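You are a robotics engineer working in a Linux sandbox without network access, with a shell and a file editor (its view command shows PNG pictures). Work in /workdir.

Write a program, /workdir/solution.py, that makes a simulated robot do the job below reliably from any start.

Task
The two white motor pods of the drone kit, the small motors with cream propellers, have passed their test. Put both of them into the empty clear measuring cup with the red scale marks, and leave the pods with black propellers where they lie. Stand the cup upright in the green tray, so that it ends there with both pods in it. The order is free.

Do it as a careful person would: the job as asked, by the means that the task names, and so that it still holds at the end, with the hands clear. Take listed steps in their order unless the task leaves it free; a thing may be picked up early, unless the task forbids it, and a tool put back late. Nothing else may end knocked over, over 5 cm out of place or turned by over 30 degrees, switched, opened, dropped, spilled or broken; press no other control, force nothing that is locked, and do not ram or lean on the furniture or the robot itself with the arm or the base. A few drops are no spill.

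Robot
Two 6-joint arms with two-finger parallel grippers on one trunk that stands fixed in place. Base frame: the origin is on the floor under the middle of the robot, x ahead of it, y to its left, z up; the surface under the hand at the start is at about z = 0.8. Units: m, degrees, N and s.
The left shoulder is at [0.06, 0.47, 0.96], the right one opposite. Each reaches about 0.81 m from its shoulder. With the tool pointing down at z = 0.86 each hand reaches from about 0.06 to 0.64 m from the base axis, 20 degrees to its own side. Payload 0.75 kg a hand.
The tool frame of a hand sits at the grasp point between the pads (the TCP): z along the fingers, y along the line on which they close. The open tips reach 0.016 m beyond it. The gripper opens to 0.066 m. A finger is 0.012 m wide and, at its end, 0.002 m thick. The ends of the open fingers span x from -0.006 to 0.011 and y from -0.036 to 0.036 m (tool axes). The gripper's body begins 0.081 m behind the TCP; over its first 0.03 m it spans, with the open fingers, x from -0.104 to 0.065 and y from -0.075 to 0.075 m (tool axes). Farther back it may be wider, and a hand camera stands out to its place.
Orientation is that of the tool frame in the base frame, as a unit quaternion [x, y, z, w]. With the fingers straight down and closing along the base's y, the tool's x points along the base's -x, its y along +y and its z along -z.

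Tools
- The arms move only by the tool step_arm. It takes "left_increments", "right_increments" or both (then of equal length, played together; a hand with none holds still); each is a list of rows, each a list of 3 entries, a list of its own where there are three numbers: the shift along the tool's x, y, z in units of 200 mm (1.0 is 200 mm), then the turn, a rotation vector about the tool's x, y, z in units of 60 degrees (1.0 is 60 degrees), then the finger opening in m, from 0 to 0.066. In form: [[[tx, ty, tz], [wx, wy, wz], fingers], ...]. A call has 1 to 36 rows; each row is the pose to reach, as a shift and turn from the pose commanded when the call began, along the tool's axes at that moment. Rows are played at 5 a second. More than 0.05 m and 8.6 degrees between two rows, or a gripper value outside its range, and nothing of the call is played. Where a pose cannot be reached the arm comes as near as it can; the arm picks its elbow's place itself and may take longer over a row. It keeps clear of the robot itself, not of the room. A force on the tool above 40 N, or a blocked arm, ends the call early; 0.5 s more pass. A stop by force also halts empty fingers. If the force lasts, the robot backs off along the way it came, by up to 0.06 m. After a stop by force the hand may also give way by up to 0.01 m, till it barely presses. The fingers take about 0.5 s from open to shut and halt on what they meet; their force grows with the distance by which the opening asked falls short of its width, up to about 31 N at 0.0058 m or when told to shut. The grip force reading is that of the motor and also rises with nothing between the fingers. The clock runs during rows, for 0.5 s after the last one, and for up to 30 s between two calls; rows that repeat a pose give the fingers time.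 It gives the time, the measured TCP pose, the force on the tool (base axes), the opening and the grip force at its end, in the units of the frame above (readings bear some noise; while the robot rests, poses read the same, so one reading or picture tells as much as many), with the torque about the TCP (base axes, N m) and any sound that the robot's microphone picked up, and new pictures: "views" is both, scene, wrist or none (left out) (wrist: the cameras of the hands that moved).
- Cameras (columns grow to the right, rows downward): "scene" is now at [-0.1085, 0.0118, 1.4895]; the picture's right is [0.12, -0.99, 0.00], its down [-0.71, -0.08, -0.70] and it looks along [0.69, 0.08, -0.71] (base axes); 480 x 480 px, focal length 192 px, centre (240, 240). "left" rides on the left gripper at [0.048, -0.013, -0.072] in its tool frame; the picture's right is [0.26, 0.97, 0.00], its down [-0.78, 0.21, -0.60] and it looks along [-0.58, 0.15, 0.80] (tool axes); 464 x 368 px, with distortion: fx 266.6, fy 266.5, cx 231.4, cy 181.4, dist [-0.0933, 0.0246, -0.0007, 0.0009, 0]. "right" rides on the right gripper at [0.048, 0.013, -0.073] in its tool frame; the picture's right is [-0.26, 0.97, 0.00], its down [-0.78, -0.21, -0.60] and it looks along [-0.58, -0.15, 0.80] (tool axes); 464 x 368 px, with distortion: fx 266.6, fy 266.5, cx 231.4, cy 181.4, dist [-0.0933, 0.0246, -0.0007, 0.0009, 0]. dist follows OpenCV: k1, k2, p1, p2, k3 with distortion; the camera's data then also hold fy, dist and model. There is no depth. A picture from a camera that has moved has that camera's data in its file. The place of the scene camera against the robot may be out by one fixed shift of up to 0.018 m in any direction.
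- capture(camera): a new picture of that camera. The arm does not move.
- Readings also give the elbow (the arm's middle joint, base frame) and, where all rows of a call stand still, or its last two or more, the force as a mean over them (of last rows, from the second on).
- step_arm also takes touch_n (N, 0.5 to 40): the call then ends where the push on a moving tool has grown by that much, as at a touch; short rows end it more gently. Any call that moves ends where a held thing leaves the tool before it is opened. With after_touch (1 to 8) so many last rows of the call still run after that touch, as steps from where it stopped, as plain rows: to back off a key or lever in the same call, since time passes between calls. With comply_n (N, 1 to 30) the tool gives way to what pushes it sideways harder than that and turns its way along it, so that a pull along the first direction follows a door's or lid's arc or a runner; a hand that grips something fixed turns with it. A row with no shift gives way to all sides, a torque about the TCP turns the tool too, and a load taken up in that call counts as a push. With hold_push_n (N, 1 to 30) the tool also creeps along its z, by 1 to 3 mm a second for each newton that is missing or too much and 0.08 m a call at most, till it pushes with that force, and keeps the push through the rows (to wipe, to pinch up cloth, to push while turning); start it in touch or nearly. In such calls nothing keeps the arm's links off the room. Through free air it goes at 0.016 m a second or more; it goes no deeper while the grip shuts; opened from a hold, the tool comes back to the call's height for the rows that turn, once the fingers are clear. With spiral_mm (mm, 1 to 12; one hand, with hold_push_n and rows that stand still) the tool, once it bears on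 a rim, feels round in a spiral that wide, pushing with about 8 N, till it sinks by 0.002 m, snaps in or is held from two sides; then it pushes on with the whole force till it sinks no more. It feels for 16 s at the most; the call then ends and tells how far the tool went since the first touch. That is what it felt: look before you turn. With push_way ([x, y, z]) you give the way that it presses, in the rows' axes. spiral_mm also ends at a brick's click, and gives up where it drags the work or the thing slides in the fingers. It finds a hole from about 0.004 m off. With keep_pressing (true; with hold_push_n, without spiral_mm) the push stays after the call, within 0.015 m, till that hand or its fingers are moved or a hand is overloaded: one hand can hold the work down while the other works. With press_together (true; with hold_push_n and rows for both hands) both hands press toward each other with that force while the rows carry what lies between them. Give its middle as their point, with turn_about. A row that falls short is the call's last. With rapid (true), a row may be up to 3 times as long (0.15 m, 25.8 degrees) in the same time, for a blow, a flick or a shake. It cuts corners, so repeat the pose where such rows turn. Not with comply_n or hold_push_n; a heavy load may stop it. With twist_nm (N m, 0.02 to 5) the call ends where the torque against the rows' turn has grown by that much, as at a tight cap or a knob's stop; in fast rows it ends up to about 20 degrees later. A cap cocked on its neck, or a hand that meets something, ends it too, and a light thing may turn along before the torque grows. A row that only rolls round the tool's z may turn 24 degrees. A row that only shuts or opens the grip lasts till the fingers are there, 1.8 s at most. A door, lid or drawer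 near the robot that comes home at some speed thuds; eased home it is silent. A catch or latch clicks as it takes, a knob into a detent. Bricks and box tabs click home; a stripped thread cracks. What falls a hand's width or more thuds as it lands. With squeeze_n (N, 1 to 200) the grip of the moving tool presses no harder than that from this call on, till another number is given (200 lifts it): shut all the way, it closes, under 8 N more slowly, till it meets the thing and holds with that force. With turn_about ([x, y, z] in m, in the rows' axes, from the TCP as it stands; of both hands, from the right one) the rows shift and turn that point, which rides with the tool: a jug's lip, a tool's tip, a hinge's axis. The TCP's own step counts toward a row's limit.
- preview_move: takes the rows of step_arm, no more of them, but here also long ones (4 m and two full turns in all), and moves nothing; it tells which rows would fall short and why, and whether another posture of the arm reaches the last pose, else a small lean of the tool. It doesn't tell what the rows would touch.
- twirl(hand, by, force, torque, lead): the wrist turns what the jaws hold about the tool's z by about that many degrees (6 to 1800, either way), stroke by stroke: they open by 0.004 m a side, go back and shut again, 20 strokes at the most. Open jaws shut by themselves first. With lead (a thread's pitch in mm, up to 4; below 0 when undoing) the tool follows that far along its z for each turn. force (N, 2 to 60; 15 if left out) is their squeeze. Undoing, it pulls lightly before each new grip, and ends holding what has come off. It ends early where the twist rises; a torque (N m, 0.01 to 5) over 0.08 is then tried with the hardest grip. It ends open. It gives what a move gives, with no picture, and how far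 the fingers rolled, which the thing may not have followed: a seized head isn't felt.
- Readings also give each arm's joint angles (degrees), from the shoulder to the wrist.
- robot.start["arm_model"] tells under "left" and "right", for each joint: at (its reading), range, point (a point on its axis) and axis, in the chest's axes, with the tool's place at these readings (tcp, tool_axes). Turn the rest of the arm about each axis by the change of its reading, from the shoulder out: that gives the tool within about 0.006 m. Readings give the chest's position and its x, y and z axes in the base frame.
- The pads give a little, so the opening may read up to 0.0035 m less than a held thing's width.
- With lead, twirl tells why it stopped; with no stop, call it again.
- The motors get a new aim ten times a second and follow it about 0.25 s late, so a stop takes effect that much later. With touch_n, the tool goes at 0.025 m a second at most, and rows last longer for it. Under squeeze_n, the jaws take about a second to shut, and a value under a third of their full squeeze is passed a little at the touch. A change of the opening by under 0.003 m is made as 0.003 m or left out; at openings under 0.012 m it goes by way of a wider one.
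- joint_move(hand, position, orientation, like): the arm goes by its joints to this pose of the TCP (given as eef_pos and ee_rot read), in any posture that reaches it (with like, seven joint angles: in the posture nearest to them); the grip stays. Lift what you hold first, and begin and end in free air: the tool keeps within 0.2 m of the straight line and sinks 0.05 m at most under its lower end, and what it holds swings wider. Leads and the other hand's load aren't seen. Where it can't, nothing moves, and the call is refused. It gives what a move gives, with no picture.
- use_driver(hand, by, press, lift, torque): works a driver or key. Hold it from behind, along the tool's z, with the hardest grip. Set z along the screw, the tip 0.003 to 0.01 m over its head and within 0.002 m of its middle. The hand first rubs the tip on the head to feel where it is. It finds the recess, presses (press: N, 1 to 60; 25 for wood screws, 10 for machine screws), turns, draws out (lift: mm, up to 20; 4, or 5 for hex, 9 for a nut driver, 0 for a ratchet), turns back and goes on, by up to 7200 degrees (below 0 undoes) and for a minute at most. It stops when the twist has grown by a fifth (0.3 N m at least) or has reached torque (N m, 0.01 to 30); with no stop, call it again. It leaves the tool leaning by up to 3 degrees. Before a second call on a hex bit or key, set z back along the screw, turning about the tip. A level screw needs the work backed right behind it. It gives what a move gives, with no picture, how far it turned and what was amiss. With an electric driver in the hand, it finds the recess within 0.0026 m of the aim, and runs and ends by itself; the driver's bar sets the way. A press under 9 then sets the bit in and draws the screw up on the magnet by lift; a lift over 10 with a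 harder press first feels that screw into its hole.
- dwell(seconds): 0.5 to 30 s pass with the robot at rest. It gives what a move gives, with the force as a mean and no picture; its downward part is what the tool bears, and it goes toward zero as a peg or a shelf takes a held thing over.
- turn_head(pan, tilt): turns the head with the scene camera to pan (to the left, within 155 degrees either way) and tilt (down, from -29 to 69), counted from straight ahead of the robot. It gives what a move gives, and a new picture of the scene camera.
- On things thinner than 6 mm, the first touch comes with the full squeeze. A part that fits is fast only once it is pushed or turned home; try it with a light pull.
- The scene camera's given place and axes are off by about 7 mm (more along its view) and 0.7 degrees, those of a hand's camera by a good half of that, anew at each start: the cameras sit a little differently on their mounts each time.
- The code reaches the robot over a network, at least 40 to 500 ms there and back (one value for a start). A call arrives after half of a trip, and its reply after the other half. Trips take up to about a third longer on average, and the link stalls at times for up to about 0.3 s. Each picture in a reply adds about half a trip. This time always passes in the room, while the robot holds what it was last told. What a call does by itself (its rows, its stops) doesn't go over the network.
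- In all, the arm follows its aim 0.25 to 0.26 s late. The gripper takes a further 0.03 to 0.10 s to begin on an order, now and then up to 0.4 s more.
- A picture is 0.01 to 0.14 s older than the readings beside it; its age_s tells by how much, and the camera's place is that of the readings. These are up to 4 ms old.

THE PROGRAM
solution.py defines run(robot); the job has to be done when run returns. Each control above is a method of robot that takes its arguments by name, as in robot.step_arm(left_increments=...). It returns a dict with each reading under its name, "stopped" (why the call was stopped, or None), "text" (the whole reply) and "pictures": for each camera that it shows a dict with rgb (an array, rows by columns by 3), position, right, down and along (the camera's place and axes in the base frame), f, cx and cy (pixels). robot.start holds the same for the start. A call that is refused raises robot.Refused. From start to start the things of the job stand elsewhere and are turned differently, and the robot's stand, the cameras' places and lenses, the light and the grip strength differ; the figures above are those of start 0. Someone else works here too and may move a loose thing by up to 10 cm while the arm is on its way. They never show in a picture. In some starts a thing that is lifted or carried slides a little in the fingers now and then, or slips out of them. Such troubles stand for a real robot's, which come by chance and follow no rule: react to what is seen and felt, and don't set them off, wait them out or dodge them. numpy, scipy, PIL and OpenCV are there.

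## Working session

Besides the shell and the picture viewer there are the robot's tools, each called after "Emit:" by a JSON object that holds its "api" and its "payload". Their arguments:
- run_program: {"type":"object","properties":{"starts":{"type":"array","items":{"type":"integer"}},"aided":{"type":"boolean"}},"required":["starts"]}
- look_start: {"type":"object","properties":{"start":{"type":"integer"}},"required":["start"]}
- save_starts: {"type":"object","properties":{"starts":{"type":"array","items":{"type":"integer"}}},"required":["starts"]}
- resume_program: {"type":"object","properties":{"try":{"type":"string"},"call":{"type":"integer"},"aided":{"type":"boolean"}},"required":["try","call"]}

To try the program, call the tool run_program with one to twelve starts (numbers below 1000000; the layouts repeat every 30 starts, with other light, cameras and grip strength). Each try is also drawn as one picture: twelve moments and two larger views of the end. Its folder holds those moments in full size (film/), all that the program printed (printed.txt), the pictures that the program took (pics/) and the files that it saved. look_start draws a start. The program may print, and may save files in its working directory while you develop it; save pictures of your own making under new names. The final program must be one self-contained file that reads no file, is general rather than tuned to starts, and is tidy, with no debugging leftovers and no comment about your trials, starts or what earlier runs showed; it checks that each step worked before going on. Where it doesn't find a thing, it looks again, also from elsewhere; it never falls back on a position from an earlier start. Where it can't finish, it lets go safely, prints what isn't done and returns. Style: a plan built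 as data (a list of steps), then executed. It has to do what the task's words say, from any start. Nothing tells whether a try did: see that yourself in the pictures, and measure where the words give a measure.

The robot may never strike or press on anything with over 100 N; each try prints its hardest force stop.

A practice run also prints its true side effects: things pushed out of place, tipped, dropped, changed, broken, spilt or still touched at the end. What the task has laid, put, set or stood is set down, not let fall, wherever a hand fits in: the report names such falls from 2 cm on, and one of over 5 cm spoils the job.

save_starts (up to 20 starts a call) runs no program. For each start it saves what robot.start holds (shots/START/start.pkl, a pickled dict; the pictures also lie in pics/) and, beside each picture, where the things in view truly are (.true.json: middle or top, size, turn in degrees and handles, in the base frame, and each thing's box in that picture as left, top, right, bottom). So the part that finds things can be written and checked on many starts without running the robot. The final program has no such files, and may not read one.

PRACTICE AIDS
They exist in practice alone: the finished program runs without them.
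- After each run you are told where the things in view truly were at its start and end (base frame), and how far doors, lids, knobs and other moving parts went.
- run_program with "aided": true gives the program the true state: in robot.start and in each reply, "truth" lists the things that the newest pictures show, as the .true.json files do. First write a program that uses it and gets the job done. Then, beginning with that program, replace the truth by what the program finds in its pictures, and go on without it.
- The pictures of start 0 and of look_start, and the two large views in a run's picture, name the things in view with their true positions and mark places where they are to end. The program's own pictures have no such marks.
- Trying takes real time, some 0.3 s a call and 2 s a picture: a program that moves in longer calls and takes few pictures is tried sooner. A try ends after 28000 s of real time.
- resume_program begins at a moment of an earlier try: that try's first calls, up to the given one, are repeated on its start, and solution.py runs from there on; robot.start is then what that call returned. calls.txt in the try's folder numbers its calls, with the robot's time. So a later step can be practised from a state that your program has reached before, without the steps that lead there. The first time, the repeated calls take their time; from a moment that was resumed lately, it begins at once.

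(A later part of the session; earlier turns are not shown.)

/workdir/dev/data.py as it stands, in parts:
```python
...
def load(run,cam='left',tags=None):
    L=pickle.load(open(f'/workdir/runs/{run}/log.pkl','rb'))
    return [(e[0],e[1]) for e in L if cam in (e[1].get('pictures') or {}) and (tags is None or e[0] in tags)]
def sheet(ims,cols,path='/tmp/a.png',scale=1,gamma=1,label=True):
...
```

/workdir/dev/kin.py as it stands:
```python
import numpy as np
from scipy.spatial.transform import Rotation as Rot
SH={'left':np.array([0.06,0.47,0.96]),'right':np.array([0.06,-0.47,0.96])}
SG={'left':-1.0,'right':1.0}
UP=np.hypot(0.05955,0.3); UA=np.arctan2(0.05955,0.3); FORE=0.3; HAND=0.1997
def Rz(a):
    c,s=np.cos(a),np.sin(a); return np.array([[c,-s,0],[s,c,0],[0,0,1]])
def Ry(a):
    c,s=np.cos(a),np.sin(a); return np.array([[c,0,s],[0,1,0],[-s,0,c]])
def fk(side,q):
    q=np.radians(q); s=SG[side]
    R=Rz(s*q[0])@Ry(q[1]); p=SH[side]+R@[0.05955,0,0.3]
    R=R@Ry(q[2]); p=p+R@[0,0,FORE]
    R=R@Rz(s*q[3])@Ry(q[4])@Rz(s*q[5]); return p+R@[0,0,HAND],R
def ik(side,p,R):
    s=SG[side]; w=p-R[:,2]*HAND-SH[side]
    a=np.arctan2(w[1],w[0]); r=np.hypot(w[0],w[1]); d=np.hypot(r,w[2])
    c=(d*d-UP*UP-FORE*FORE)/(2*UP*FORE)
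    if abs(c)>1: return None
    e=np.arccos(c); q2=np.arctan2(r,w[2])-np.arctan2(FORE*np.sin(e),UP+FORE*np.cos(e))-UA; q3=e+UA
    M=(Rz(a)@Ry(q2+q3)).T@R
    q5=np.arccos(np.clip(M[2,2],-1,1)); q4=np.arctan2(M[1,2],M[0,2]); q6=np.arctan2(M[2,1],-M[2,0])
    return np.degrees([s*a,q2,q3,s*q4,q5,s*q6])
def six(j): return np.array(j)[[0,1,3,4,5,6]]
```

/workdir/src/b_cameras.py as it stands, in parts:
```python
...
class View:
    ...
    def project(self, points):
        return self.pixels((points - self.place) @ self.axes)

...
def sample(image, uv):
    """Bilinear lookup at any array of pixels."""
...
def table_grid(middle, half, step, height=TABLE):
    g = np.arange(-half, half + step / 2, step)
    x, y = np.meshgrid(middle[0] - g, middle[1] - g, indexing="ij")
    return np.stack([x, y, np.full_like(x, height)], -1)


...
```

```bash
cd /workdir; cat src/b_cameras.py
```

```text
# ---------------------------------------------------------------- cameras

def camera_axes(picture):
    u, _, vt = np.linalg.svd(np.stack([picture["right"], picture["down"], picture["along"]], 1))
    return u @ vt


class View:
    """One picture with its lens and its best known pose."""

    def __init__(self, picture):
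        self.rgb = np.ascontiguousarray(picture["rgb"][..., :3]).astype(np.uint8)
        self.focal = np.array([picture["f"], picture.get("fy", picture["f"])], float)
        self.centre = np.array([picture["cx"], picture["cy"]], float)
        self.dist = np.array(picture.get("dist", np.zeros(5)), float)
        self.place, self.axes = np.array(picture["position"], float), camera_axes(picture)
        self.free = np.ones(self.rgb.shape[:2], np.uint8)

    def pixels(self, local):
        depth = np.maximum(local[..., 2], 2e-3)
        x, y = local[..., 0] / depth, local[..., 1] / depth
        k1, k2, p1, p2 = self.dist[:4]
        r2 = np.minimum(x * x + y * y, 2.2)
        gain = 1 + r2 * (k1 + r2 * k2)
        bent = np.stack([x * gain + 2 * p1 * x * y + p2 * (r2 + 2 * x * x),
                         y * gain + p1 * (r2 + 2 * y * y) + 2 * p2 * x * y], -1)
        return bent * self.focal + self.centre

    def project(self, points):
        return self.pixels((points - self.place) @ self.axes)

    def local_rays(self, uv):
        lens = np.array([[self.focal[0], 0, self.centre[0]], [0, self.focal[1], self.centre[1]], [0, 0, 1]])
        flat = cv2.undistortPointsIter(np.asarray(uv, float).reshape(-1, 1, 2), lens, self.dist, None, None,
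                                       (3, 20, 1e-9)).reshape(-1, 2)
        return np.c_[flat, np.ones(len(flat))]

    def on_plane(self, uv, height=TABLE):
        rays = self.local_rays(uv) @ self.axes.T
        return self.place + rays * ((self.place[2] - height) / np.maximum(-rays[:, 2:], 1e-3))

    def sees(self, uv):
        """Whether these pixels are in the picture and not hidden by the fingers."""
        rows, columns = self.free.shape
        u, v = np.rint(uv[..., 0]).astype(int), np.rint(uv[..., 1]).astype(int)
        inside = (u >= 1) & (v >= 1) & (u < columns - 1) & (v < rows - 1)
        return inside & (self.free[np.clip(v, 0, rows - 1), np.clip(u, 0, columns - 1)] > 0)


def sample(image, uv):
    """Bilinear lookup at any array of pixels."""
    flat = np.asarray(uv, np.float32).reshape(-1, 2)
    padded = np.zeros((-(-len(flat) // 1024) * 1024, 2), np.float32)
    padded[:len(flat)] = flat
    out = cv2.remap(image, padded.reshape(-1, 1024, 2), None, cv2.INTER_LINEAR, borderMode=cv2.BORDER_REPLICATE)
    return out.reshape((-1,) + image.shape[2:])[:len(flat)].reshape(uv.shape[:-1] + image.shape[2:])


def table_grid(middle, half, step, height=TABLE):
    g = np.arange(-half, half + step / 2, step)
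    x, y = np.meshgrid(middle[0] - g, middle[1] - g, indexing="ij")
    return np.stack([x, y, np.full_like(x, height)], -1)


def table_features(view):
    """Small marks on the table, described as seen from straight above."""
    rise = view.place[2] - TABLE
    step = float(np.clip(rise / 270, 0.0006, 0.0012))
    ahead = view.axes[:2, 2] / max(-view.axes[2, 2], 0.7)
    grid = table_grid(view.place[:2] + 0.5 * rise * ahead, min(1.5 * rise, 0.42), step)
    uv = view.project(grid)
    offset = grid - view.place
    distance = np.linalg.norm(offset, axis=-1)
    usable = view.sees(uv) & (rise > 0.45 * distance) & (offset @ view.axes[:, 2] > 0.3 * distance)
    flat = cv2.remap(view.rgb, uv.astype(np.float32), None, cv2.INTER_CUBIC, borderMode=cv2.BORDER_REPLICATE)
    grey = cv2.cvtColor(flat, cv2.COLOR_RGB2GRAY)
    sift = cv2.SIFT_create(nfeatures=1800, contrastThreshold=0.01)
    found = sift.detect(grey, cv2.erode(usable.astype(np.uint8), np.ones((11, 11))))
    found = list({(round(k.pt[0]), round(k.pt[1])): k for k in found if k.size < 14}.values())
    if len(found) < 10:
        return None
    for k in found:
        k.angle = 0
    found, looks = sift.compute(grey, found)
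    at = np.array([k.pt for k in found]) - 0.25
    spots = grid[0, 0] - step * np.c_[at[:, 1], at[:, 0], np.zeros(len(at))]
    around = sample(cv2.medianBlur(flat, 11), at).astype(float)
    on_mat = around[:, 2] > 1.05 * around[:, :2].max(1)
    return view.local_rays(view.project(spots)), looks, on_mat


class Eye:
    """A hand camera that learns its mount and the arm's joint offsets from what it sees."""

    SPREAD = np.r_[0.7, 0.7, 0.7, 3.0, 3.0, 3.0, [0.003] * 3, np.radians([0.3] * 3), np.radians([0.3] * 2), 0.002]
    WOBBLE = np.r_[[0.0004] * 3, np.radians([0.08] * 3)]

    def __init__(self, side, start):
        self.side = side
        model, picture = start["arm_model"][side], start["pictures"][side]
        place, axes = forward(side, np.delete(model["at"], 2))
        self.mount_place = axes.T @ (np.array(picture["position"]) - place)
        self.mount_axes = axes.T @ camera_axes(picture)
        self.errors = np.zeros(len(self.SPREAD))
        self.views, self.keys, self.pairs = [], [], []

    def mount(self, errors=None):
        errors = self.errors if errors is None else errors
        return self.mount_place + errors[6:9], spin(errors[9:12]) @ self.mount_axes

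    def tool_pose(self, q, errors=None):
        """Where the tool truly is when the joints read q."""
        errors = self.errors if errors is None else errors
        place, axes = forward(self.side, q + errors[:6])
        lean = spin([errors[12], errors[13], 0.0])
        return (place - SHOULDER[self.side]) @ lean.T + SHOULDER[self.side] + errors[14] * UP, lean @ axes

    def joints_for(self, place, axes):
        """The joint readings at which the tool truly has this pose."""
        lean = spin([self.errors[12], self.errors[13], 0.0])
        place = (place - self.errors[14] * UP - SHOULDER[self.side]) @ lean + SHOULDER[self.side]
        return inverse(self.side, place, lean.T @ axes) - self.errors[:6]

    def camera_pose(self, q, errors=None):
        place, axes = self.tool_pose(q, errors)
        offset, mount = self.mount(errors)
        return place + axes @ offset, axes @ mount

    def add(self, picture, opening, q=None, learn=True):
        view = View(picture)
        if q is None:
            axes = view.axes @ self.mount_axes.T
            q = inverse(self.side, view.place - axes @ self.mount_place, axes)
        view.q, view.opening, view.correction = q, opening, np.zeros(6)
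        view.place, view.axes = self.camera_pose(q)
        self.mask_fingers(view)
        self.views.append(view)
        if learn:
            self.link(view)
        return view

    def mask_fingers(self, view):
        offset, mount = self.mount()
        for corners in finger_corners(view.opening):
            for a, b in zip(corners, corners[1:]):
                ring = np.concatenate([a, b])
                dense = (ring[:, None] + (ring[None] - ring[:, None])[None] * np.linspace(0, 1, 6)[:, None, None, None])
                local = (dense.reshape(-1, 3) - offset) @ mount
                local = local[local[:, 2] > 0.004]
                if len(local) > 2:
                    uv = np.clip(view.pixels(local), -3000, 3000)
                    cv2.fillConvexPoly(view.free, cv2.convexHull(np.rint(uv).astype(np.int32)), 0)

    def link(self, view):
        """Match the view's table marks with those of the most helpful earlier views."""
        view.marks = table_features(view)
        if view.marks is None:
            return
        here = self.spots(view)
        near = sorted(self.keys, key=lambda k: np.linalg.norm(np.median(self.spots(k), 0) - np.median(here, 0)))
        for other in near[:7]:
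            there = self.spots(other)
            a, b = view.marks[1], other.marks[1]
            cost = (a * a).sum(1)[:, None] + (b * b).sum(1) - 2 * a @ b.T
            apart = (here * here).sum(1)[:, None] + (there * there).sum(1) - 2 * here @ there.T
            cost[apart > (0.06 if len(self.pairs) < 10 else 0.025) ** 2] = 1e9
            two = np.argpartition(cost, 1, axis=1)[:, :2]
            best, second = np.take_along_axis(cost, two, 1).T
            i = np.flatnonzero((best < 0.6 * second) & (best < 320 ** 2))
            if len(i) < 12:
                continue
            _, agree = cv2.findHomography(here[i, :2], there[two[i, 0], :2], cv2.RANSAC, 0.0025)
            if agree is None or agree.sum() < 12:
                continue
            i = i[agree[:, 0] > 0]
            i = i[np.linspace(0, len(i) - 1, min(len(i), 90)).astype(int)]
            j = two[i, 0]
            self.pairs.append((len(self.keys), self.keys.index(other), view.marks[0][i], other.marks[0][j],
                               view.marks[2][i] & other.marks[2][j]))
        self.keys.append(view)

    @staticmethod
    def spots(view):
        rays = view.marks[0] @ view.axes.T
        return view.place + rays * ((view.place[2] - TABLE) / -rays[:, 2:])

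    def calibrate(self):
        """Choose the errors, and a small correction for each view, with which matched marks fall together."""
        if not self.pairs:
            return
        q = np.array([k.q for k in self.keys])
        ends = [np.concatenate([np.full(len(p[2]), p[n]) for p in self.pairs]) for n in (0, 1)]
        rays = [np.concatenate([p[n] for p in self.pairs]) for n in (2, 3)]
        on_mat = np.concatenate([p[4] for p in self.pairs])
        share = np.concatenate([np.full(len(p[2]), min(1.0, 15.0 / len(p[2]))) for p in self.pairs])

        def landing(places, axes, end):
            ray = np.einsum("nij,nj->ni", axes[ends[end]], rays[end])
            slope, rise = ray[:, :2] / np.maximum(-ray[:, 2:], 0.05), places[ends[end], 2:] - TABLE
            return places[ends[end], :2] + slope * rise, slope, rise[:, 0] * np.sqrt(1 + (slope ** 2).sum(1))

        def misfit(a, b):
            gap, parallax = a[0] - b[0], a[1] - b[1]
            way, lever = unit(parallax), np.linalg.norm(parallax, axis=1)
            noise = 0.00005 + 0.0006 * (a[2] + b[2])
            along = (gap * way).sum(1) - np.where(on_mat, 0.0, 0.002) * lever
            return np.r_[(gap[:, 0] * way[:, 1] - gap[:, 1] * way[:, 0]) / noise,
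                         along / np.hypot(noise, lever * np.where(on_mat, 0.0002, 0.003))]

        def shifted(pose, by):
            return pose[0] + by[..., :3], spin(by[..., 3:]) @ pose[1]

        errors, own = self.errors.copy(), np.array([k.correction for k in self.keys])
        rows = np.arange(2 * len(share))
        for width in (30, 10, 4, 2, 1.5, 1.5) if len(self.keys) < 6 else (6, 2, 1.5):
            modelled = self.camera_pose(q, errors)
            pose = shifted(modelled, own)
            a, b = landing(*pose, 0), landing(*pose, 1)
            r = misfit(a, b)
            weight = np.tile(share, 2) / (1 + (r / width) ** 2)
            slope = 0
            for n, nudge in enumerate(np.eye(6) * 1e-6):
                near = shifted(pose, nudge)
                for end, changed in enumerate((misfit(landing(*near, 0), b), misfit(a, landing(*near, 1)))):
                    slope = slope + coo_matrix(((changed - r) * 1e6, (rows, 6 * np.tile(ends[end], 2) + n)),
                                               shape=(len(r), own.size)).tocsr()
            chain = []
            for nudge in np.diag(self.SPREAD * 1e-3):
                near = self.camera_pose(q, errors + nudge)
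                chain.append(np.c_[near[0] - modelled[0], spin_of(near[1] @ flipped(modelled[1]))].ravel() * 1e3)
            chain = np.c_[np.array(chain).T, np.diag(np.tile(self.WOBBLE, len(q)))]
            normal = chain.T @ (slope.T @ slope.multiply(weight[:, None])).toarray() @ chain
            scaled = np.r_[errors / self.SPREAD, (own / self.WOBBLE).ravel()]
            scaled -= np.linalg.solve(normal + np.eye(len(scaled)), chain.T @ (slope.T @ (weight * r)) + scaled)
            errors, own = scaled[:len(errors)] * self.SPREAD, scaled[len(errors):].reshape(-1, 6) * self.WOBBLE
        self.errors, self.scatter = errors, float(np.median(np.abs(r)))
        for view, correction in zip(self.keys, own):
            view.correction = correction
        for view in self.views:
            view.place, view.axes = shifted(self.camera_pose(view.q), view.correction)


# Cross-sections of a finger: distance back from the tip, half width, inner and outer face.
FINGER = np.array([[0.0, 0.006, 0.0, 0.002], [0.048, 0.0235, 0.003, 0.021],
                   [0.052, 0.025, 0.003, 0.0255], [0.067, 0.031, 0.004, 0.026], [0.097, 0.022, 0.006, 0.027]])
TIP = 0.016


def finger_corners(opening):
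    """For each finger and cross-section the four corners, in the tool frame."""
    return np.array([[[[sx * half, side * (opening / 2 + face), TIP - back] for sx in (-1, 1) for face in (inner, outer)]
                      for back, half, inner, outer in FINGER] for side in (-1, 1)])
```

```bash
cd /workdir; cat dev/mod.py dev/data.py dev/lib1.py dev/t1.py; cat dev/podfit2.py
```

```text
import glob,sys,pickle,time
sys.path.insert(0,'/workdir/dev')
for _f in sorted(glob.glob('/workdir/src/[a-z]_*.py')): exec(compile(open(_f).read(),_f,'exec'))
from data import sheet,load
np.set_printoptions(suppress=True,linewidth=200,precision=4)
def start_of(n): return pickle.load(open(f'/workdir/shots/{n}/start.pkl','rb'))
def q_of(r,side='left'): return inverse(side,np.array(r[side+'_eef_pos']),Rotation.from_quat(r[side+'_ee_rot']).as_matrix())
def show_err(e): return 'dq %s mount %s %s base %s %s'%(e[:6].round(2),(e[6:9]*1000).round(1),np.degrees(e[9:12]).round(2),np.degrees(e[12:14]).round(2),(e[14:]*1000).round(1))
import pickle,numpy as np,cv2
from kin import *
def load(run,cam='left',tags=None):
    L=pickle.load(open(f'/workdir/runs/{run}/log.pkl','rb'))
    return [(e[0],e[1]) for e in L if cam in (e[1].get('pictures') or {}) and (tags is None or e[0] in tags)]
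def sheet(ims,cols,path='/tmp/a.png',scale=1,gamma=1,label=True):
    out=[]
    for i,im in enumerate(ims):
        if gamma!=1: im=(255*(im/255.)**gamma).astype(np.uint8)
        im=np.ascontiguousarray(cv2.resize(im,None,fx=scale,fy=scale,interpolation=cv2.INTER_CUBIC if scale>1 else cv2.INTER_AREA))
        if label: cv2.putText(im,str(i) if label is True else str(label[i]),(3,16),0,0.55,(255,255,0),1)
        out.append(im)
    while len(out)%cols: out.append(np.zeros_like(out[0]))
    cv2.imwrite(path,np.vstack([np.hstack(out[i:i+cols]) for i in range(0,len(out),cols)])[:,:,::-1])
import cv2, pickle, time
def unit(v):
    v=np.asarray(v,float); return v/np.linalg.norm(v)
def tool_rot(azim, tilt, roll=0.0):
    return Rz(np.radians(azim))@Ry(np.radians(180-tilt))@Rz(np.radians(roll))
LOG=[]
class Arm:
    def __init__(s,robot,side):
        s.robot=robot; s.side=side; s.last=robot.start
        s.p,s.R=s.pose(); s.g=0.066; s.q=ik(side,s.p,s.R)
    def pose(s):
        return np.array(s.last[s.side+'_eef_pos']),Rot.from_quat(s.last[s.side+'_ee_rot']).as_matrix()
    def jm(s,q):
        p,R=fk(s.side,q)
        r=s.robot.joint_move(hand=s.side,position=list(p),orientation=list(Rot.from_matrix(R).as_quat()),like=list(np.insert(q,2,0)))
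        s.last=r; s.p,s.R,s.q=p,R,np.array(q,float); s.rep('jm',r)
    def rep(s,tag,r):
        q,Q=s.pose()
        PRINT(tag,"cmd",np.round(s.p,4),'err',np.round((q-s.p)*1000,1),'dq',np.round(six(r[s.side+'_joint angles'])-s.q,1),'F',r[s.side+'_ft_force'],'w',r[s.side+'_grip_width'],r[s.side+'_finger_force'],r['stopped'] or '')
        LOG.append((tag,dict(r),s.side,s.q.copy()))
    def move(s,p=None,R=None,**kw):
        q=ik(s.side,s.p if p is None else np.asarray(p,float),s.R if R is None else R)
        if q is None: print('unreachable',p); return
        return s.go(q,**kw)
    def go(s,q,g=None,views='none',step=0.04,turn=7,hold=0,tag='',**kw):
        g=s.g if g is None else g; q=np.array(q,float)
        n=1
        while True:
            P=[fk(s.side,s.q+(q-s.q)*k/n) for k in range(n+1)]
            if all(np.linalg.norm(a[0]-b[0])<=step and np.degrees(Rot.from_matrix(a[1].T@b[1]).magnitude())<=turn for a,b in zip(P,P[1:])): break
            n+=1
        P=P[1:]+[P[-1]]*hold
        for i in range(0,len(P),18):
            part=P[i:i+18]
            rows=[[list(s.R.T@(p-s.p)/0.2),list(Rot.from_matrix(s.R.T@R).as_rotvec(degrees=True)/60),float(g)] for p,R in part]
            a={s.side+'_increments':rows}
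            if views!='none' and i+18>=len(P): a['views']=views
            r=s.robot.step_arm(**a,**kw); s.last=r; s.p,s.R=part[-1]; s.g=g
            if r['stopped']:
                s.p,s.R=s.pose(); q=ik(s.side,s.p,s.R); break
        s.q=q; s.rep(tag,r)
        return r
def PRINT(*a):
    with open('out.txt','a') as f: print(*a,file=f)
def save():
    pickle.dump(LOG,open('log.pkl','wb'))
from mod import *
for n in (7,4):
    D=load(f'007_start{n}',tags=['pods','cup']); E=Eye('left',start_of(n)); t=time.time()
    for k,(tag,r) in enumerate(D):
        E.add(r['pictures']['left'],0.066)
        if k in (3,8): E.calibrate()
    for k in range(3): E.calibrate()
    print('time',time.time()-t,len(E.pairs))
    print(n,round(E.scatter,3),show_err(E.errors)); c=np.array([v.correction for v in E.keys]); print(c[:,:3].std(0)*1000,np.degrees(c[:,3:].std(0)))
    if n==4: print((c[:,:3]*1000).round(1).T)
    pickle.dump(E,open(f'/tmp/eye{n}.pkl','wb'))
from mod import *
E=pickle.load(open('/tmp/eye7.pkl','rb')); V=[v for k,v in enumerate(E.views[:28]) if k not in (0,24,13,27,9)]
g,S=pickle.load(open('/tmp/vox.pkl','rb')); o=np.array([a[0] for a in g])
def guard(s):
    Ra,za,al,be,x0,y0,z0,x1,y1,z1,x2,y2,z2,z3=s
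    a=np.radians(np.linspace(-al,al,41)); arc=np.c_[Ra*np.cos(a),Ra*np.sin(a),za+0*a]
    t=np.linspace(0,1,16)[:,None]; e=np.array([Ra*np.cos(np.radians(be)),Ra*np.sin(np.radians(be)),z3])
    st=(1-t)**3*np.array([x0,y0,z0])+3*t*(1-t)**2*np.array([x1,y1,z1])+3*t*t*(1-t)*np.array([x2,y2,z2])+t**3*e
    return np.r_[arc,st,st*[1,-1,1]]/1000
def frame(z,x):
    z=unit(z); x=unit(x-z*(z@x)); return np.stack([x,np.cross(z,x),z],1)
init=[([0.586,0.123,0.821],frame([0.77,0.47,0.43],np.array([0.44,-0.88,0.2]))),([0.643,0.186,0.805],frame([0,1,0],np.array([.6,0,.8]))),
      ([0.601,0.184,0.806],frame([0.95,0.32,-0.02],np.array([.22,-.65,.75]))),([0.649,0.106,0.805],frame([0,-1,0],np.array([-.6,0,.8])))]
s0=np.array([34.5,3,58,30, 0,5.5,-19, 15,10,-19, 28,16,-14, 2.])
def poses(x): return [(np.array(p)+x[6*k:6*k+3]/1000,spin(x[6*k+3:6*k+6]/35)@R) for k,(p,R) in enumerate(init)]
x=np.zeros(24); s=s0.copy()
for sig in (4,2.5,1.3,0.7):
    Sg=ndimage.gaussian_filter(np.clip(S-0.3,0,1)**2,sig)
    def sc(P): return ndimage.map_coordinates(Sg,((P-o)/0.0007).T,order=1)
    for k in range(4):
        def f(y):
            xx=x.copy(); xx[6*k:6*k+6]=y; p,R=poses(xx)[k]; return -sc(guard(s)@R.T+p).mean()*100
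        x[6*k:6*k+6]=minimize(f,x[6*k:6*k+6],method='Powell',bounds=[(-6,6)]*6).x if sig==4 else minimize(f,x[6*k:6*k+6],method='BFGS',options=dict(eps=0.05)).x
    if sig<4:
        W=np.array([.02,5,50,.02,50,.05,.05,.02,.02,.02,.02,.02,.02,5])*0.01
        f=lambda y: -sum(sc(guard(y[24:])@R.T+p).mean() for p,R in poses(y[:24]))*100+((y[24:]-s0)**2*W).sum()
        r=minimize(f,np.r_[x,s],method='BFGS',options=dict(eps=0.05)); x,s=r.x[:24],r.x[24:]
    print(sig,s.round(1))
PO=poses(x); pickle.dump((PO,s),open('podposes7.pkl','wb'))
for p,R in PO: print(p,R[:,2],R[:,0])
# views in the pod frame
rows=[]
for k in (0,1,2):
    p,R=PO[k]; a=[np.arange(-32,40,.5),np.arange(-36,36,.5),np.arange(-48,10,.5)]
    L=np.stack(np.meshgrid(*a,indexing='ij'),-1)/1000; P=(L@R.T+p).astype(np.float32)
    D=ndimage.map_coordinates(S,((P-o)/0.0007).transpose(3,0,1,2),order=1)
    st=[]
    for v in V:
        uv=v.project(P); c=v.rgb.astype(np.float32); w=np.clip((c[...,1]+0.5*(c[...,1]-c[...,2])-60)/40,0,1)
        st.append(np.where(v.sees(uv),sample(w,uv),0.7))
    Wm=np.mean(st,0)*(P[...,2]>0.801)
    col=np.stack([np.clip((Wm-0.6)/0.35,0,1),np.clip((D-0.33)/0.2,0,1),0*D],-1)*255
    ims=[col.max(1).transpose(1,0,2)[::-1],col.max(0).transpose(1,0,2)[::-1],col.max(2)[::-1]]
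    ims=[cv2.resize(i.astype(np.uint8),None,fx=4,fy=4) for i in ims]; G=guard(s)*1000
    for im,(u,w_) in zip(ims,[(G[:,0]+32,10-G[:,2]),(G[:,1]+36,10-G[:,2]),(G[:,1]+36,40-G[:,0])]):
        for uu,ww in zip(u,w_): cv2.circle(im,(int(uu*8+2),int(ww*8-2)),1,(255,255,255),-1)
        im[78::80,::6]=(0,120,255)
    ims[0][::6,18::80]=(0,120,255); ims[1][::6,50::80]=(0,120,255); ims[2][::6,50::80]=(0,120,255)
    rows.append(np.hstack([i[:464] for i in ims]))
cv2.imwrite('/tmp/a.png',np.vstack(rows)[:,:,::-1])
```

View /workdir/start0/pics/000_scene.png

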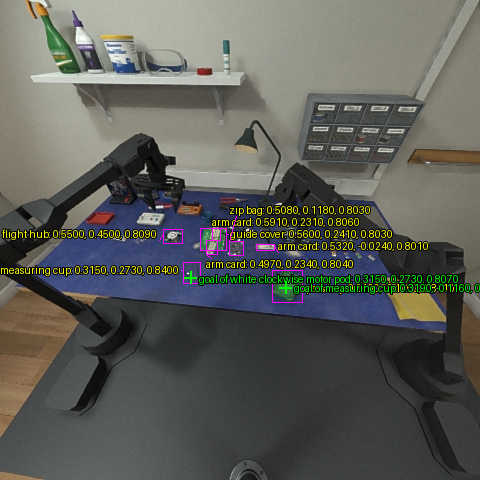

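```bash
cd /workdir; cat dev/e3.py; cat dev/e4.py; cat shots/7/pics/000_scene.true.json 2>/dev/null | head -c 3000; ls shots/7/pics; ls runs/007_start7 runs/007_start7/film; ls /tmp/*.pkl
```

```text
def run(robot):
    L=Arm(robot,'left')
    q0=ik('left',np.array([0.62,0.2,0.92]),tool_rot(-26,35))
    print(q0)
    L.jm(q0); print(L.last['text'][-500:])
    for j,amp in enumerate([1.5,3,3,2,2,2]):
        for a in (0.33,0.67,1,0.67,0.33,0,-0.33,-0.67,-1,-0.67,-0.33,0):
            q=q0.copy(); q[j]+=a*amp; L.go(q,tag=f'j{j} {a*amp:.2f}')
    r=robot.dwell(seconds=5); L.last=r; L.rep('dwell',r)
    rng=np.random.default_rng(0)
    for k in range(60):
        a=rng.uniform(-60,-15); rad=rng.uniform(0.3,0.66)
        p=SH['left']+[rad*np.cos(np.radians(a)),rad*np.sin(np.radians(a)),rng.uniform(0.0,0.08)]
        if p[0]<0.3: p[0]=0.3
        if p[1]<0.13: continue
        q=ik('left',p,tool_rot(a,rng.uniform(0,20)+(rad-0.3)*60,rng.uniform(-100,100)))
        if q is not None and q[2]>22 and q[4]>15: L.go(q,tag='rnd',hold=1,step=0.03)
    save()
def run(robot):
    L=Arm(robot,'left'); Rr=Arm(robot,'right')
    L.jm(L.q); Rr.jm(Rr.q)
    L.move([0.33,0.17,1.05],tool_rot(-50,0),g=0.03)
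    Rr.move([0.29,-0.05,1.075],tool_rot(62,50),tag='fing')
    for roll in (-160,-115,-70,-45,-22,0,22,45,68,90,112,135,158):
        L.move([0.335,0.09,1.0],tool_rot(-50,0,roll),g=0.03,hold=2,tag='fingL',views='wrist')
        r=robot.capture(camera='right'); LOG.append(('fingR',dict(r),None,None))
    L.move([0.335,0.09,1.0],tool_rot(-50,0,0))
    Rr.move([0.25,-0.2,1.075],tool_rot(50,20))
    L.move([0.3,0.12,0.93],tool_rot(-55,-10,0))
    for g in (0.0,0.012,0.022,0.033,0.044,0.055,0.066):
        L.go(L.q,g=g,hold=4,views='wrist',tag='open')
    save()
{"time_s": 0.0, "things": [{"name": "white clockwise motor pod", "centre": [0.654, 0.169, 0.82], "size": [0.041, 0.048, 0.046], "yaw": 2.0, "tilt": 95, "foot_top_z": [0.79, 0.85]}, {"name": "measuring cup", "centre": [0.353, 0.25, 0.84], "size": [0.06, 0.058, 0.08], "yaw": 4.0, "tilt": 0, "foot_top_z": [0.8, 0.88], "box": [172, 214, 190, 236]}, {"name": "white clockwise motor pod", "centre": [0.578, 0.102, 0.816], "size": [0.041, 0.059, 0.046], "yaw": -63.0, "tilt": 64, "foot_top_z": [0.776, 0.856]}, {"name": "green pass tray", "top": [0.356, -0.114, 0.803], "size": [0.11, 0.075], "yaw": 18.0}, {"name": "pass tray", "centre": [0.356, -0.114, 0.811], "size": [0.12, 0.085, 0.022], "yaw": 18.0, "tilt": 0, "foot_top_z": [0.8, 0.822], "box": [257, 221, 285, 250]}, {"name": "arm card", "centre": [0.497, 0.234, 0.804], "size": [0.088, 0.002, 0.03], "yaw": 177.0, "tilt": 90, "foot_top_z": [0.803, 0.805], "box": [189, 199, 199, 214]}, {"name": "guide cover", "centre": [0.56, 0.24, 0.803], "handles": [[0.563, 0.185, 0.803]], "moves": "turns", "axis": [-1.0, -0.06, 0.0], "pivot": [0.557, 0.296, 0.803], "now": -0.0, "shut_open": [0.0, 178.0], "box": [181, 186, 208, 209]}, {"name": "build guide", "centre": [0.56, 0.24, 0.802], "size":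 [0.112, 0.15, 0.003], "yaw": -86.0, "tilt": 0, "foot_top_z": [0.8, 0.803]}, {"name": "micro plug", "centre": [0.478, 0.106, 0.802], "size": [0.015, 0.007, 0.003], "yaw": -93.0, "tilt": 0, "foot_top_z": [0.8, 0.804]}, {"name": "parts list", "centre": [0.565, 0.239, 0.8], "corners": [[0.644, 0.19, 0.8], [0.636, 0.298, 0.8], [0.487, 0.287, 0.8], [0.494, 0.18, 0.8]], "top_z": 0.8, "own_corners": [[0.487, 0.287, 0.8], [0.494, 0.18, 0.8], [0.644, 0.19, 0.8], [0.636, 0.298, 0.8]], "lies_open": 1.0}, {"name": "zip bag", "centre": [0.508, 0.118, 0.803], "corners": [[0.556, 0.144, 0.805], [0.462, 0.15, 0.804], [0.458, 0.092, 0.805], [0.552, 0.086, 0.802]], "top_z": 0.807, "own_corners": [[0.462, 0.15, 0.804], [0.458, 0.092, 0.805], [0.552, 0.086, 0.802], [0.556, 0.144, 0.805]], "lies_open": 1.0, "box": [211, 199, 226, 215]}, {"name": "charging lead", "centre": [0.507, 0.12, 0.801], "corners": [[0.536, 0.122, 0.802], [0.504, 0.142, 0.802], [0.478, 0.113, 0.801], [0.514, 0.095, 0.802]], "top_z": 0.802}, {"name": "arm card", "centre": [0.591, 0.231, 0.806], "size": [0.088, 0.002, 0.03], "yaw": 180.0, "tilt": 90, "foot_top_z": [0.805, 0.807], "box": [193, 186, 203, 199]}, {"name": "arm card", "centre": [0.597, 0.242, 0.804], "size": [0.088, 0.002, 0.03], "yaw": -180.0, "tilt": 90, "foot_top_z": [0.803, 0.805], "box": [192, 185, 201, 198]}, {"name": "black anticlockwise motor pod", "centre": [0.589, 0.166, 0.821], "size": [0.043, 0.042, 0.046], "yaw": 87.0, "tilt": 91, "foot_top_z": [0.797, 0.844]}, {"name": "propeller", "centre": [0.586, 0.123, 0.821], "moves": "turns", "axis": [0.77, 0.47, 0.43], "pivot": [0.586, 0.123, 0.821], "now": 0.0, "shut_open": [0.0, 360.0]}]}000_left.json
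000_left.png
000_left.true.json
000_right.json
000_right.png
000_right.true.json
000_scene.json
000_scene.png
000_scene.true.json
runs/007_start7:
calls.txt
film
film.png
log.pkl
pics
printed.txt
solution.py

runs/007_start7/film:
00_0s.png
01_11s.png
02_23s.png
03_35s.png
04_47s.png
05_59s.png
06_71s.png
07_85s.png
08_98s.png
09_112s.png
10_126s.png
11_135s.png
/tmp/007_start4_tracks.pkl
/tmp/007_start7_tracks.pkl
/tmp/eye4.pkl
/tmp/eye7.pkl
/tmp/vox.pkl
```

```bash
cd /workdir/dev; cat > /tmp/v1.py <<'E'
from mod import *
E=pickle.load(open('/tmp/eye7.pkl','rb'))
ims=[]
for k in (2,5,8,11,14,17,20,23,26):
    v=E.views[k]; uv=v.project(np.array([0.615,0.145,0.815])); u,w=uv.astype(int)
    im=cv2.copyMakeBorder(v.rgb,120,120,120,120,cv2.BORDER_CONSTANT)[w+120-100:w+120+100,u+120-100:u+120+100]
    ims.append(im)
sheet(ims,3,scale=2,gamma=0.8)
E
cp /tmp/v1.py v1.py; python v1.py
```

```text
(no output)
```

View /tmp/a.png

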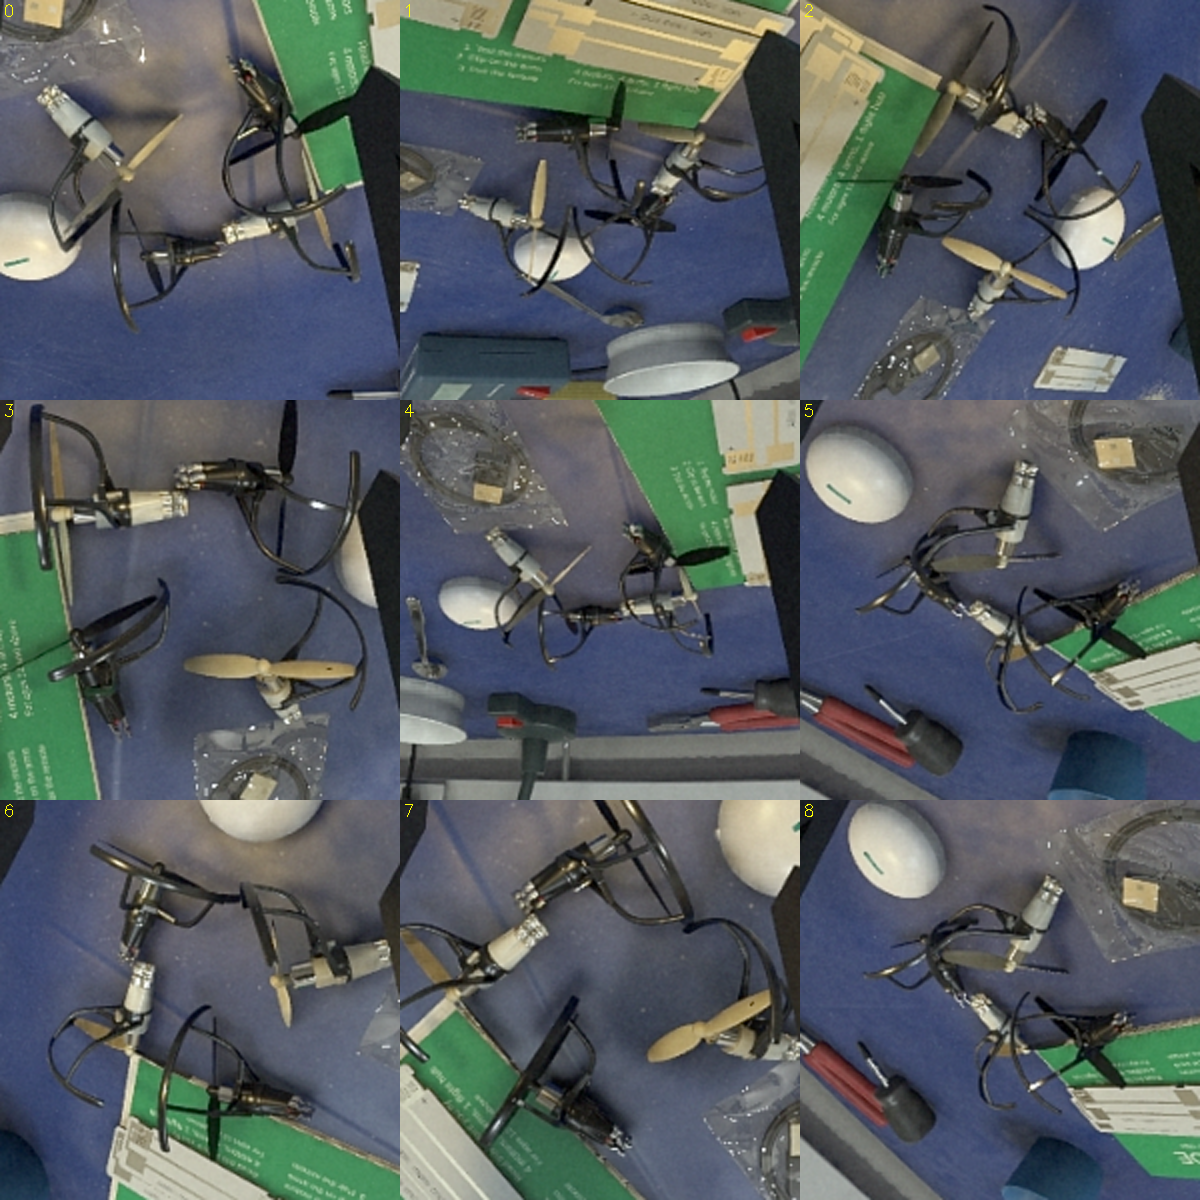

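```bash
cd /workdir/dev; grep -i "cup" ../runs/007_start4/printed.txt | head; cat ../shots/4/pics/000_scene.true.json | python -c "
import json,sys
for t in json.load(sys.stdin)['things']:
    if 'cup' in t['name']: print(t)"; cat > v2.py <<'E'
from mod import *
E=pickle.load(open('/tmp/eye4.pkl','rb'))
import json
c=[t for t in json.load(open('../shots/4/pics/000_scene.true.json'))['things'] if t['name']=='measuring cup'][0]['centre']
ims=[]
for k in range(20,32):
    v=E.views[k]; uv=v.project(np.array(c)); u,w=uv.astype(int); print(k,v.place,uv)
    im=cv2.copyMakeBorder(v.rgb,200,200,200,200,cv2.BORDER_CONSTANT)[w+200-100:w+200+100,u+200-100:u+200+100]
    ims.append(im)
sheet(ims,4,scale=1.8,gamma=0.8)
E
python v2.py
```

```text
cup cmd [0.32   0.148  1.0307] err [ 0.5  2.6 -4.5] dq [-0.2  0.2  0.8 -0.1 -0.2 -0.2] F [-13.4, 17.1, -8.8] w 0.066 0.0 
cup cmd [0.3821 0.1164 0.9389] err [-3.5  1.6 -6.7] dq [ 0.1 -0.4  2.2  0.1 -1.   0. ] F [-20.6, 21.2, -4.5] w 0.066 0.1 
cup cmd [0.3686 0.1292 0.9381] err [ -0.6   2.2 -21.6] dq [-0.1  2.6  0.1  0.   0.  -0.1] F [18.2, -18.8, -0.1] w 0.066 0.2 
cup cmd [0.3442 0.1511 0.9361] err [ -0.7   1.6 -17.4] dq [-0.1  2.5 -0.3  0.1  0.5 -0.1] F [12.7, -14.2, -0.3] w 0.066 0.0 
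cup cmd [0.4113 0.1871 0.9361] err [-3.8  1.7 -6.1] dq [ 0.2  0.4  0.7 -0.2  0.1  0.2] F [-14.2, 11.2, -2.8] w 0.066 0.0 
cup cmd [0.4761 0.1471 0.9361] err [-2.7  0.6 -7.5] dq [ 0.2  0.3  0.7 -0.2 -0.1  0.1] F [-19.4, 14.2, -5.1] w 0.066 0.0 
cup cmd [0.4542 0.1208 0.9427] err [ -0.9   2.8 -22.8] dq [-0.1  2.6 -0.2 -0.3  0.7  0.1] F [16.4, -13.0, -0.9] w 0.066 0.0 
cup cmd [0.3851 0.1833 0.9361] err [ 1.5 -0.4 -1.2] dq [-0.   0.2 -0.2 -0.1 -0.3 -0.4] F [1.5, -1.4, 4.3] w 0.066 0.0 
cup cmd [0.3419 0.0749 0.9361] err [-1.1  2.8 -6.8] dq [-0.1  0.4  0.7  0.  -0.2 -0.2] F [-12.1, 16.7, -3.9] w 0.066 0.1 
cup cmd [0.4067 0.0349 0.9361] err [-3.3  0.6 -8.4] dq [ 0.2  0.1  1.3 -0.1 -0.7 -0.3] F [-18.8, 23.5, -5.8] w 0.066 0.0 
{'name': 'measuring cup', 'centre': [0.409, 0.111, 0.84], 'size': [0.06, 0.058, 0.08], 'yaw': 132.0, 'tilt': 0, 'foot_top_z': [0.8, 0.88], 'box': [171, 217, 190, 240]}
20 [0.2943 0.1475 1.109 ] [259.8873 211.1972]
21 [0.3578 0.1105 1.016 ] [268.3402 187.6443]
22 [0.3382 0.1303 0.9989] [265.5169 199.0088]
23 [0.2991 0.1655 0.9929] [257.7429 200.5153]
24 [0.4055 0.228  0.9991] [248.1373 163.1875]
25 [0.5143 0.1617 0.9981] [217.9877 163.9766]
26 [0.4849 0.1248 1.0014] [219.2101 183.2946]
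27 [0.3664 0.2199 1.0041] [249.5551 158.7557]
28 [0.2939 0.0437 1.0044] [241.5684 208.6824]
29 [ 0.3977 -0.0235  1.002 ] [218.3093 208.8574]
30 [0.2808 0.1028 0.9932] [250.9071 212.5545]
31 [0.2251 0.2282 0.9802] [246.736  193.1776]
```

View /tmp/a.png

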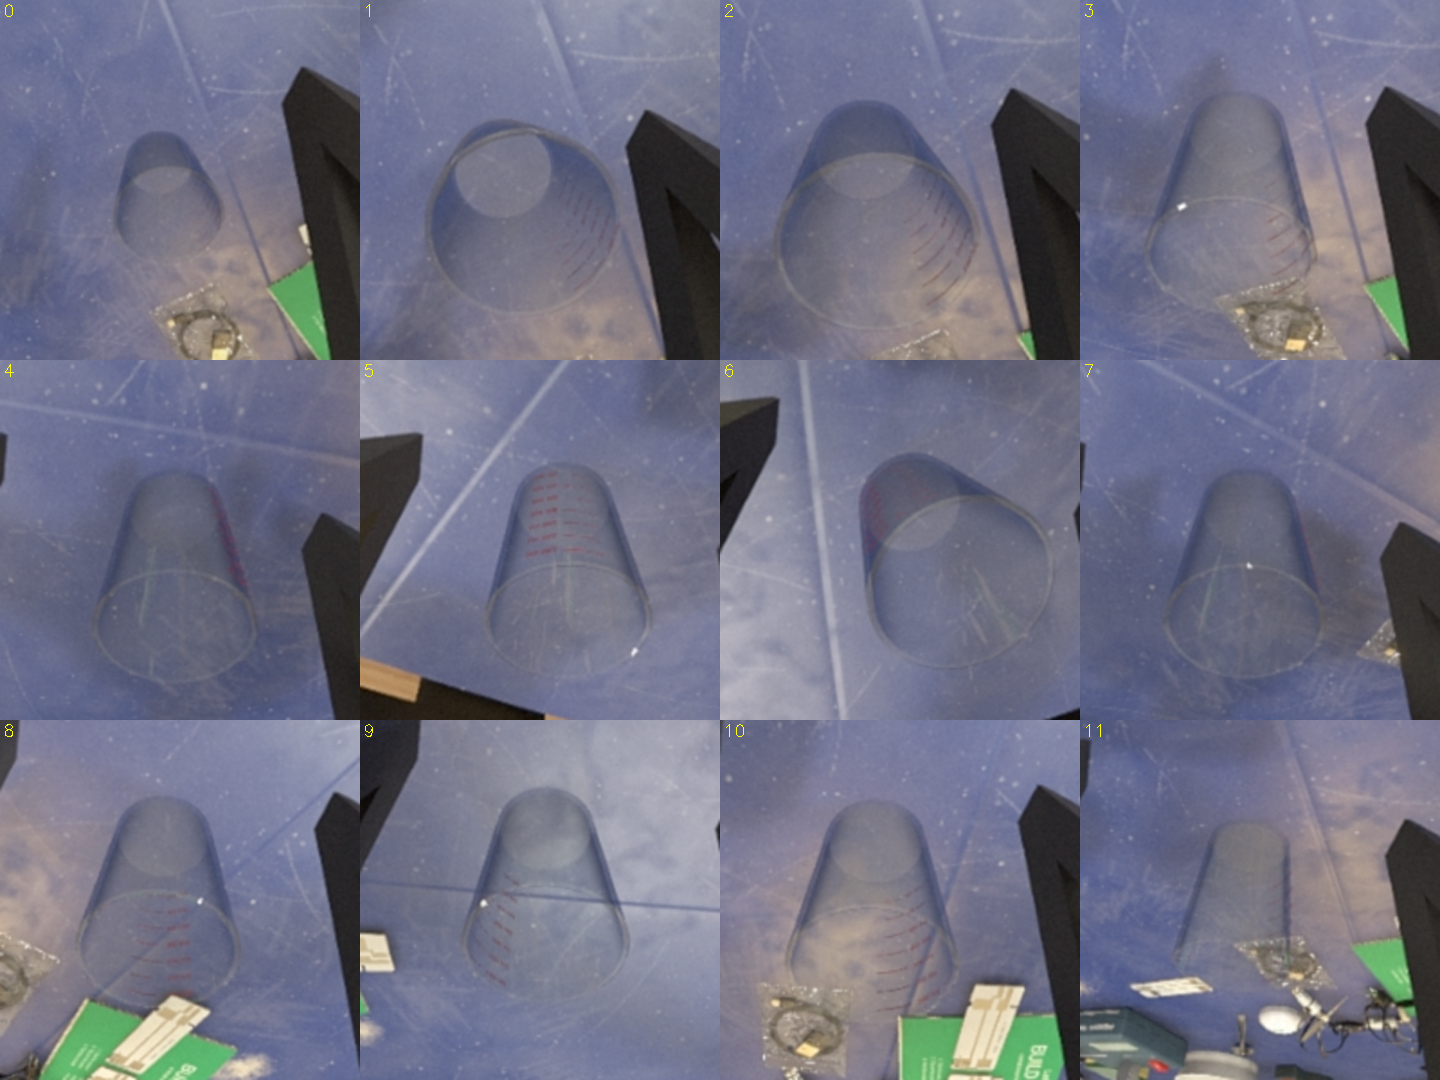

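```bash
cd /workdir/dev; cat > v3.py <<'E'
from mod import *
E=pickle.load(open('/tmp/eye4.pkl','rb')); V=E.views[20:32]
ims=[]
for z in (0.800,0.802,0.804,0.806,0.876,0.878,0.880,0.882):
    g=table_grid([0.411,0.111],0.04,0.00025,z); st=[]
    for v in V:
        im=v.rgb.astype(np.float32); L=np.log(im+10); hp=L-cv2.GaussianBlur(L,(0,0),4)
        st.append(sample(hp,v.project(g)))
    m=np.mean(st,0)[...,:2].mean(-1)
    ims.append(np.repeat(np.clip(128+m*1500,0,255).astype(np.uint8)[...,None],3,2))
    # circle fit
    a=np.linspace(0,2*np.pi,90,endpoint=False)
    best=[]
    gm=ndimage.gaussian_filter(m,1)
    for r in np.arange(0.018,0.031,0.00025):
        K=np.zeros((257,257),np.float32); 
        for aa in a: K[int(round(128+r/0.00025*np.cos(aa))),int(round(128+r/0.00025*np.sin(aa)))]+=1/90
        R=cv2.filter2D(gm,-1,K)[140:180,140:180]; i=np.unravel_index(R.argmax(),R.shape); best.append((R.max(),r,g[140+i[0],140+i[1],:2]))
    print(z,max(best,key=lambda b:b[0]))
sheet(ims,4)
E
python v3.py
```

```text
0.8 (np.float32(0.012879269), np.float64(0.018), array([0.4062, 0.1157]))
0.802 (np.float32(0.011266799), np.float64(0.018), array([0.4062, 0.116 ]))
0.804 (np.float32(0.008629983), np.float64(0.01875), array([0.4062, 0.1152]))
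0.806 (np.float32(0.0074002105), np.float64(0.019), array([0.4062, 0.1137]))
0.876 (np.float32(0.0119274855), np.float64(0.026750000000000006), array([0.4102, 0.107 ]))
0.878 (np.float32(0.010123007), np.float64(0.024250000000000004), array([0.4097, 0.1092]))
0.88 (np.float32(0.010619518), np.float64(0.022500000000000003), array([0.4077, 0.107 ]))
0.882 (np.float32(0.013131601), np.float64(0.01875), array([0.4075, 0.1142]))
```

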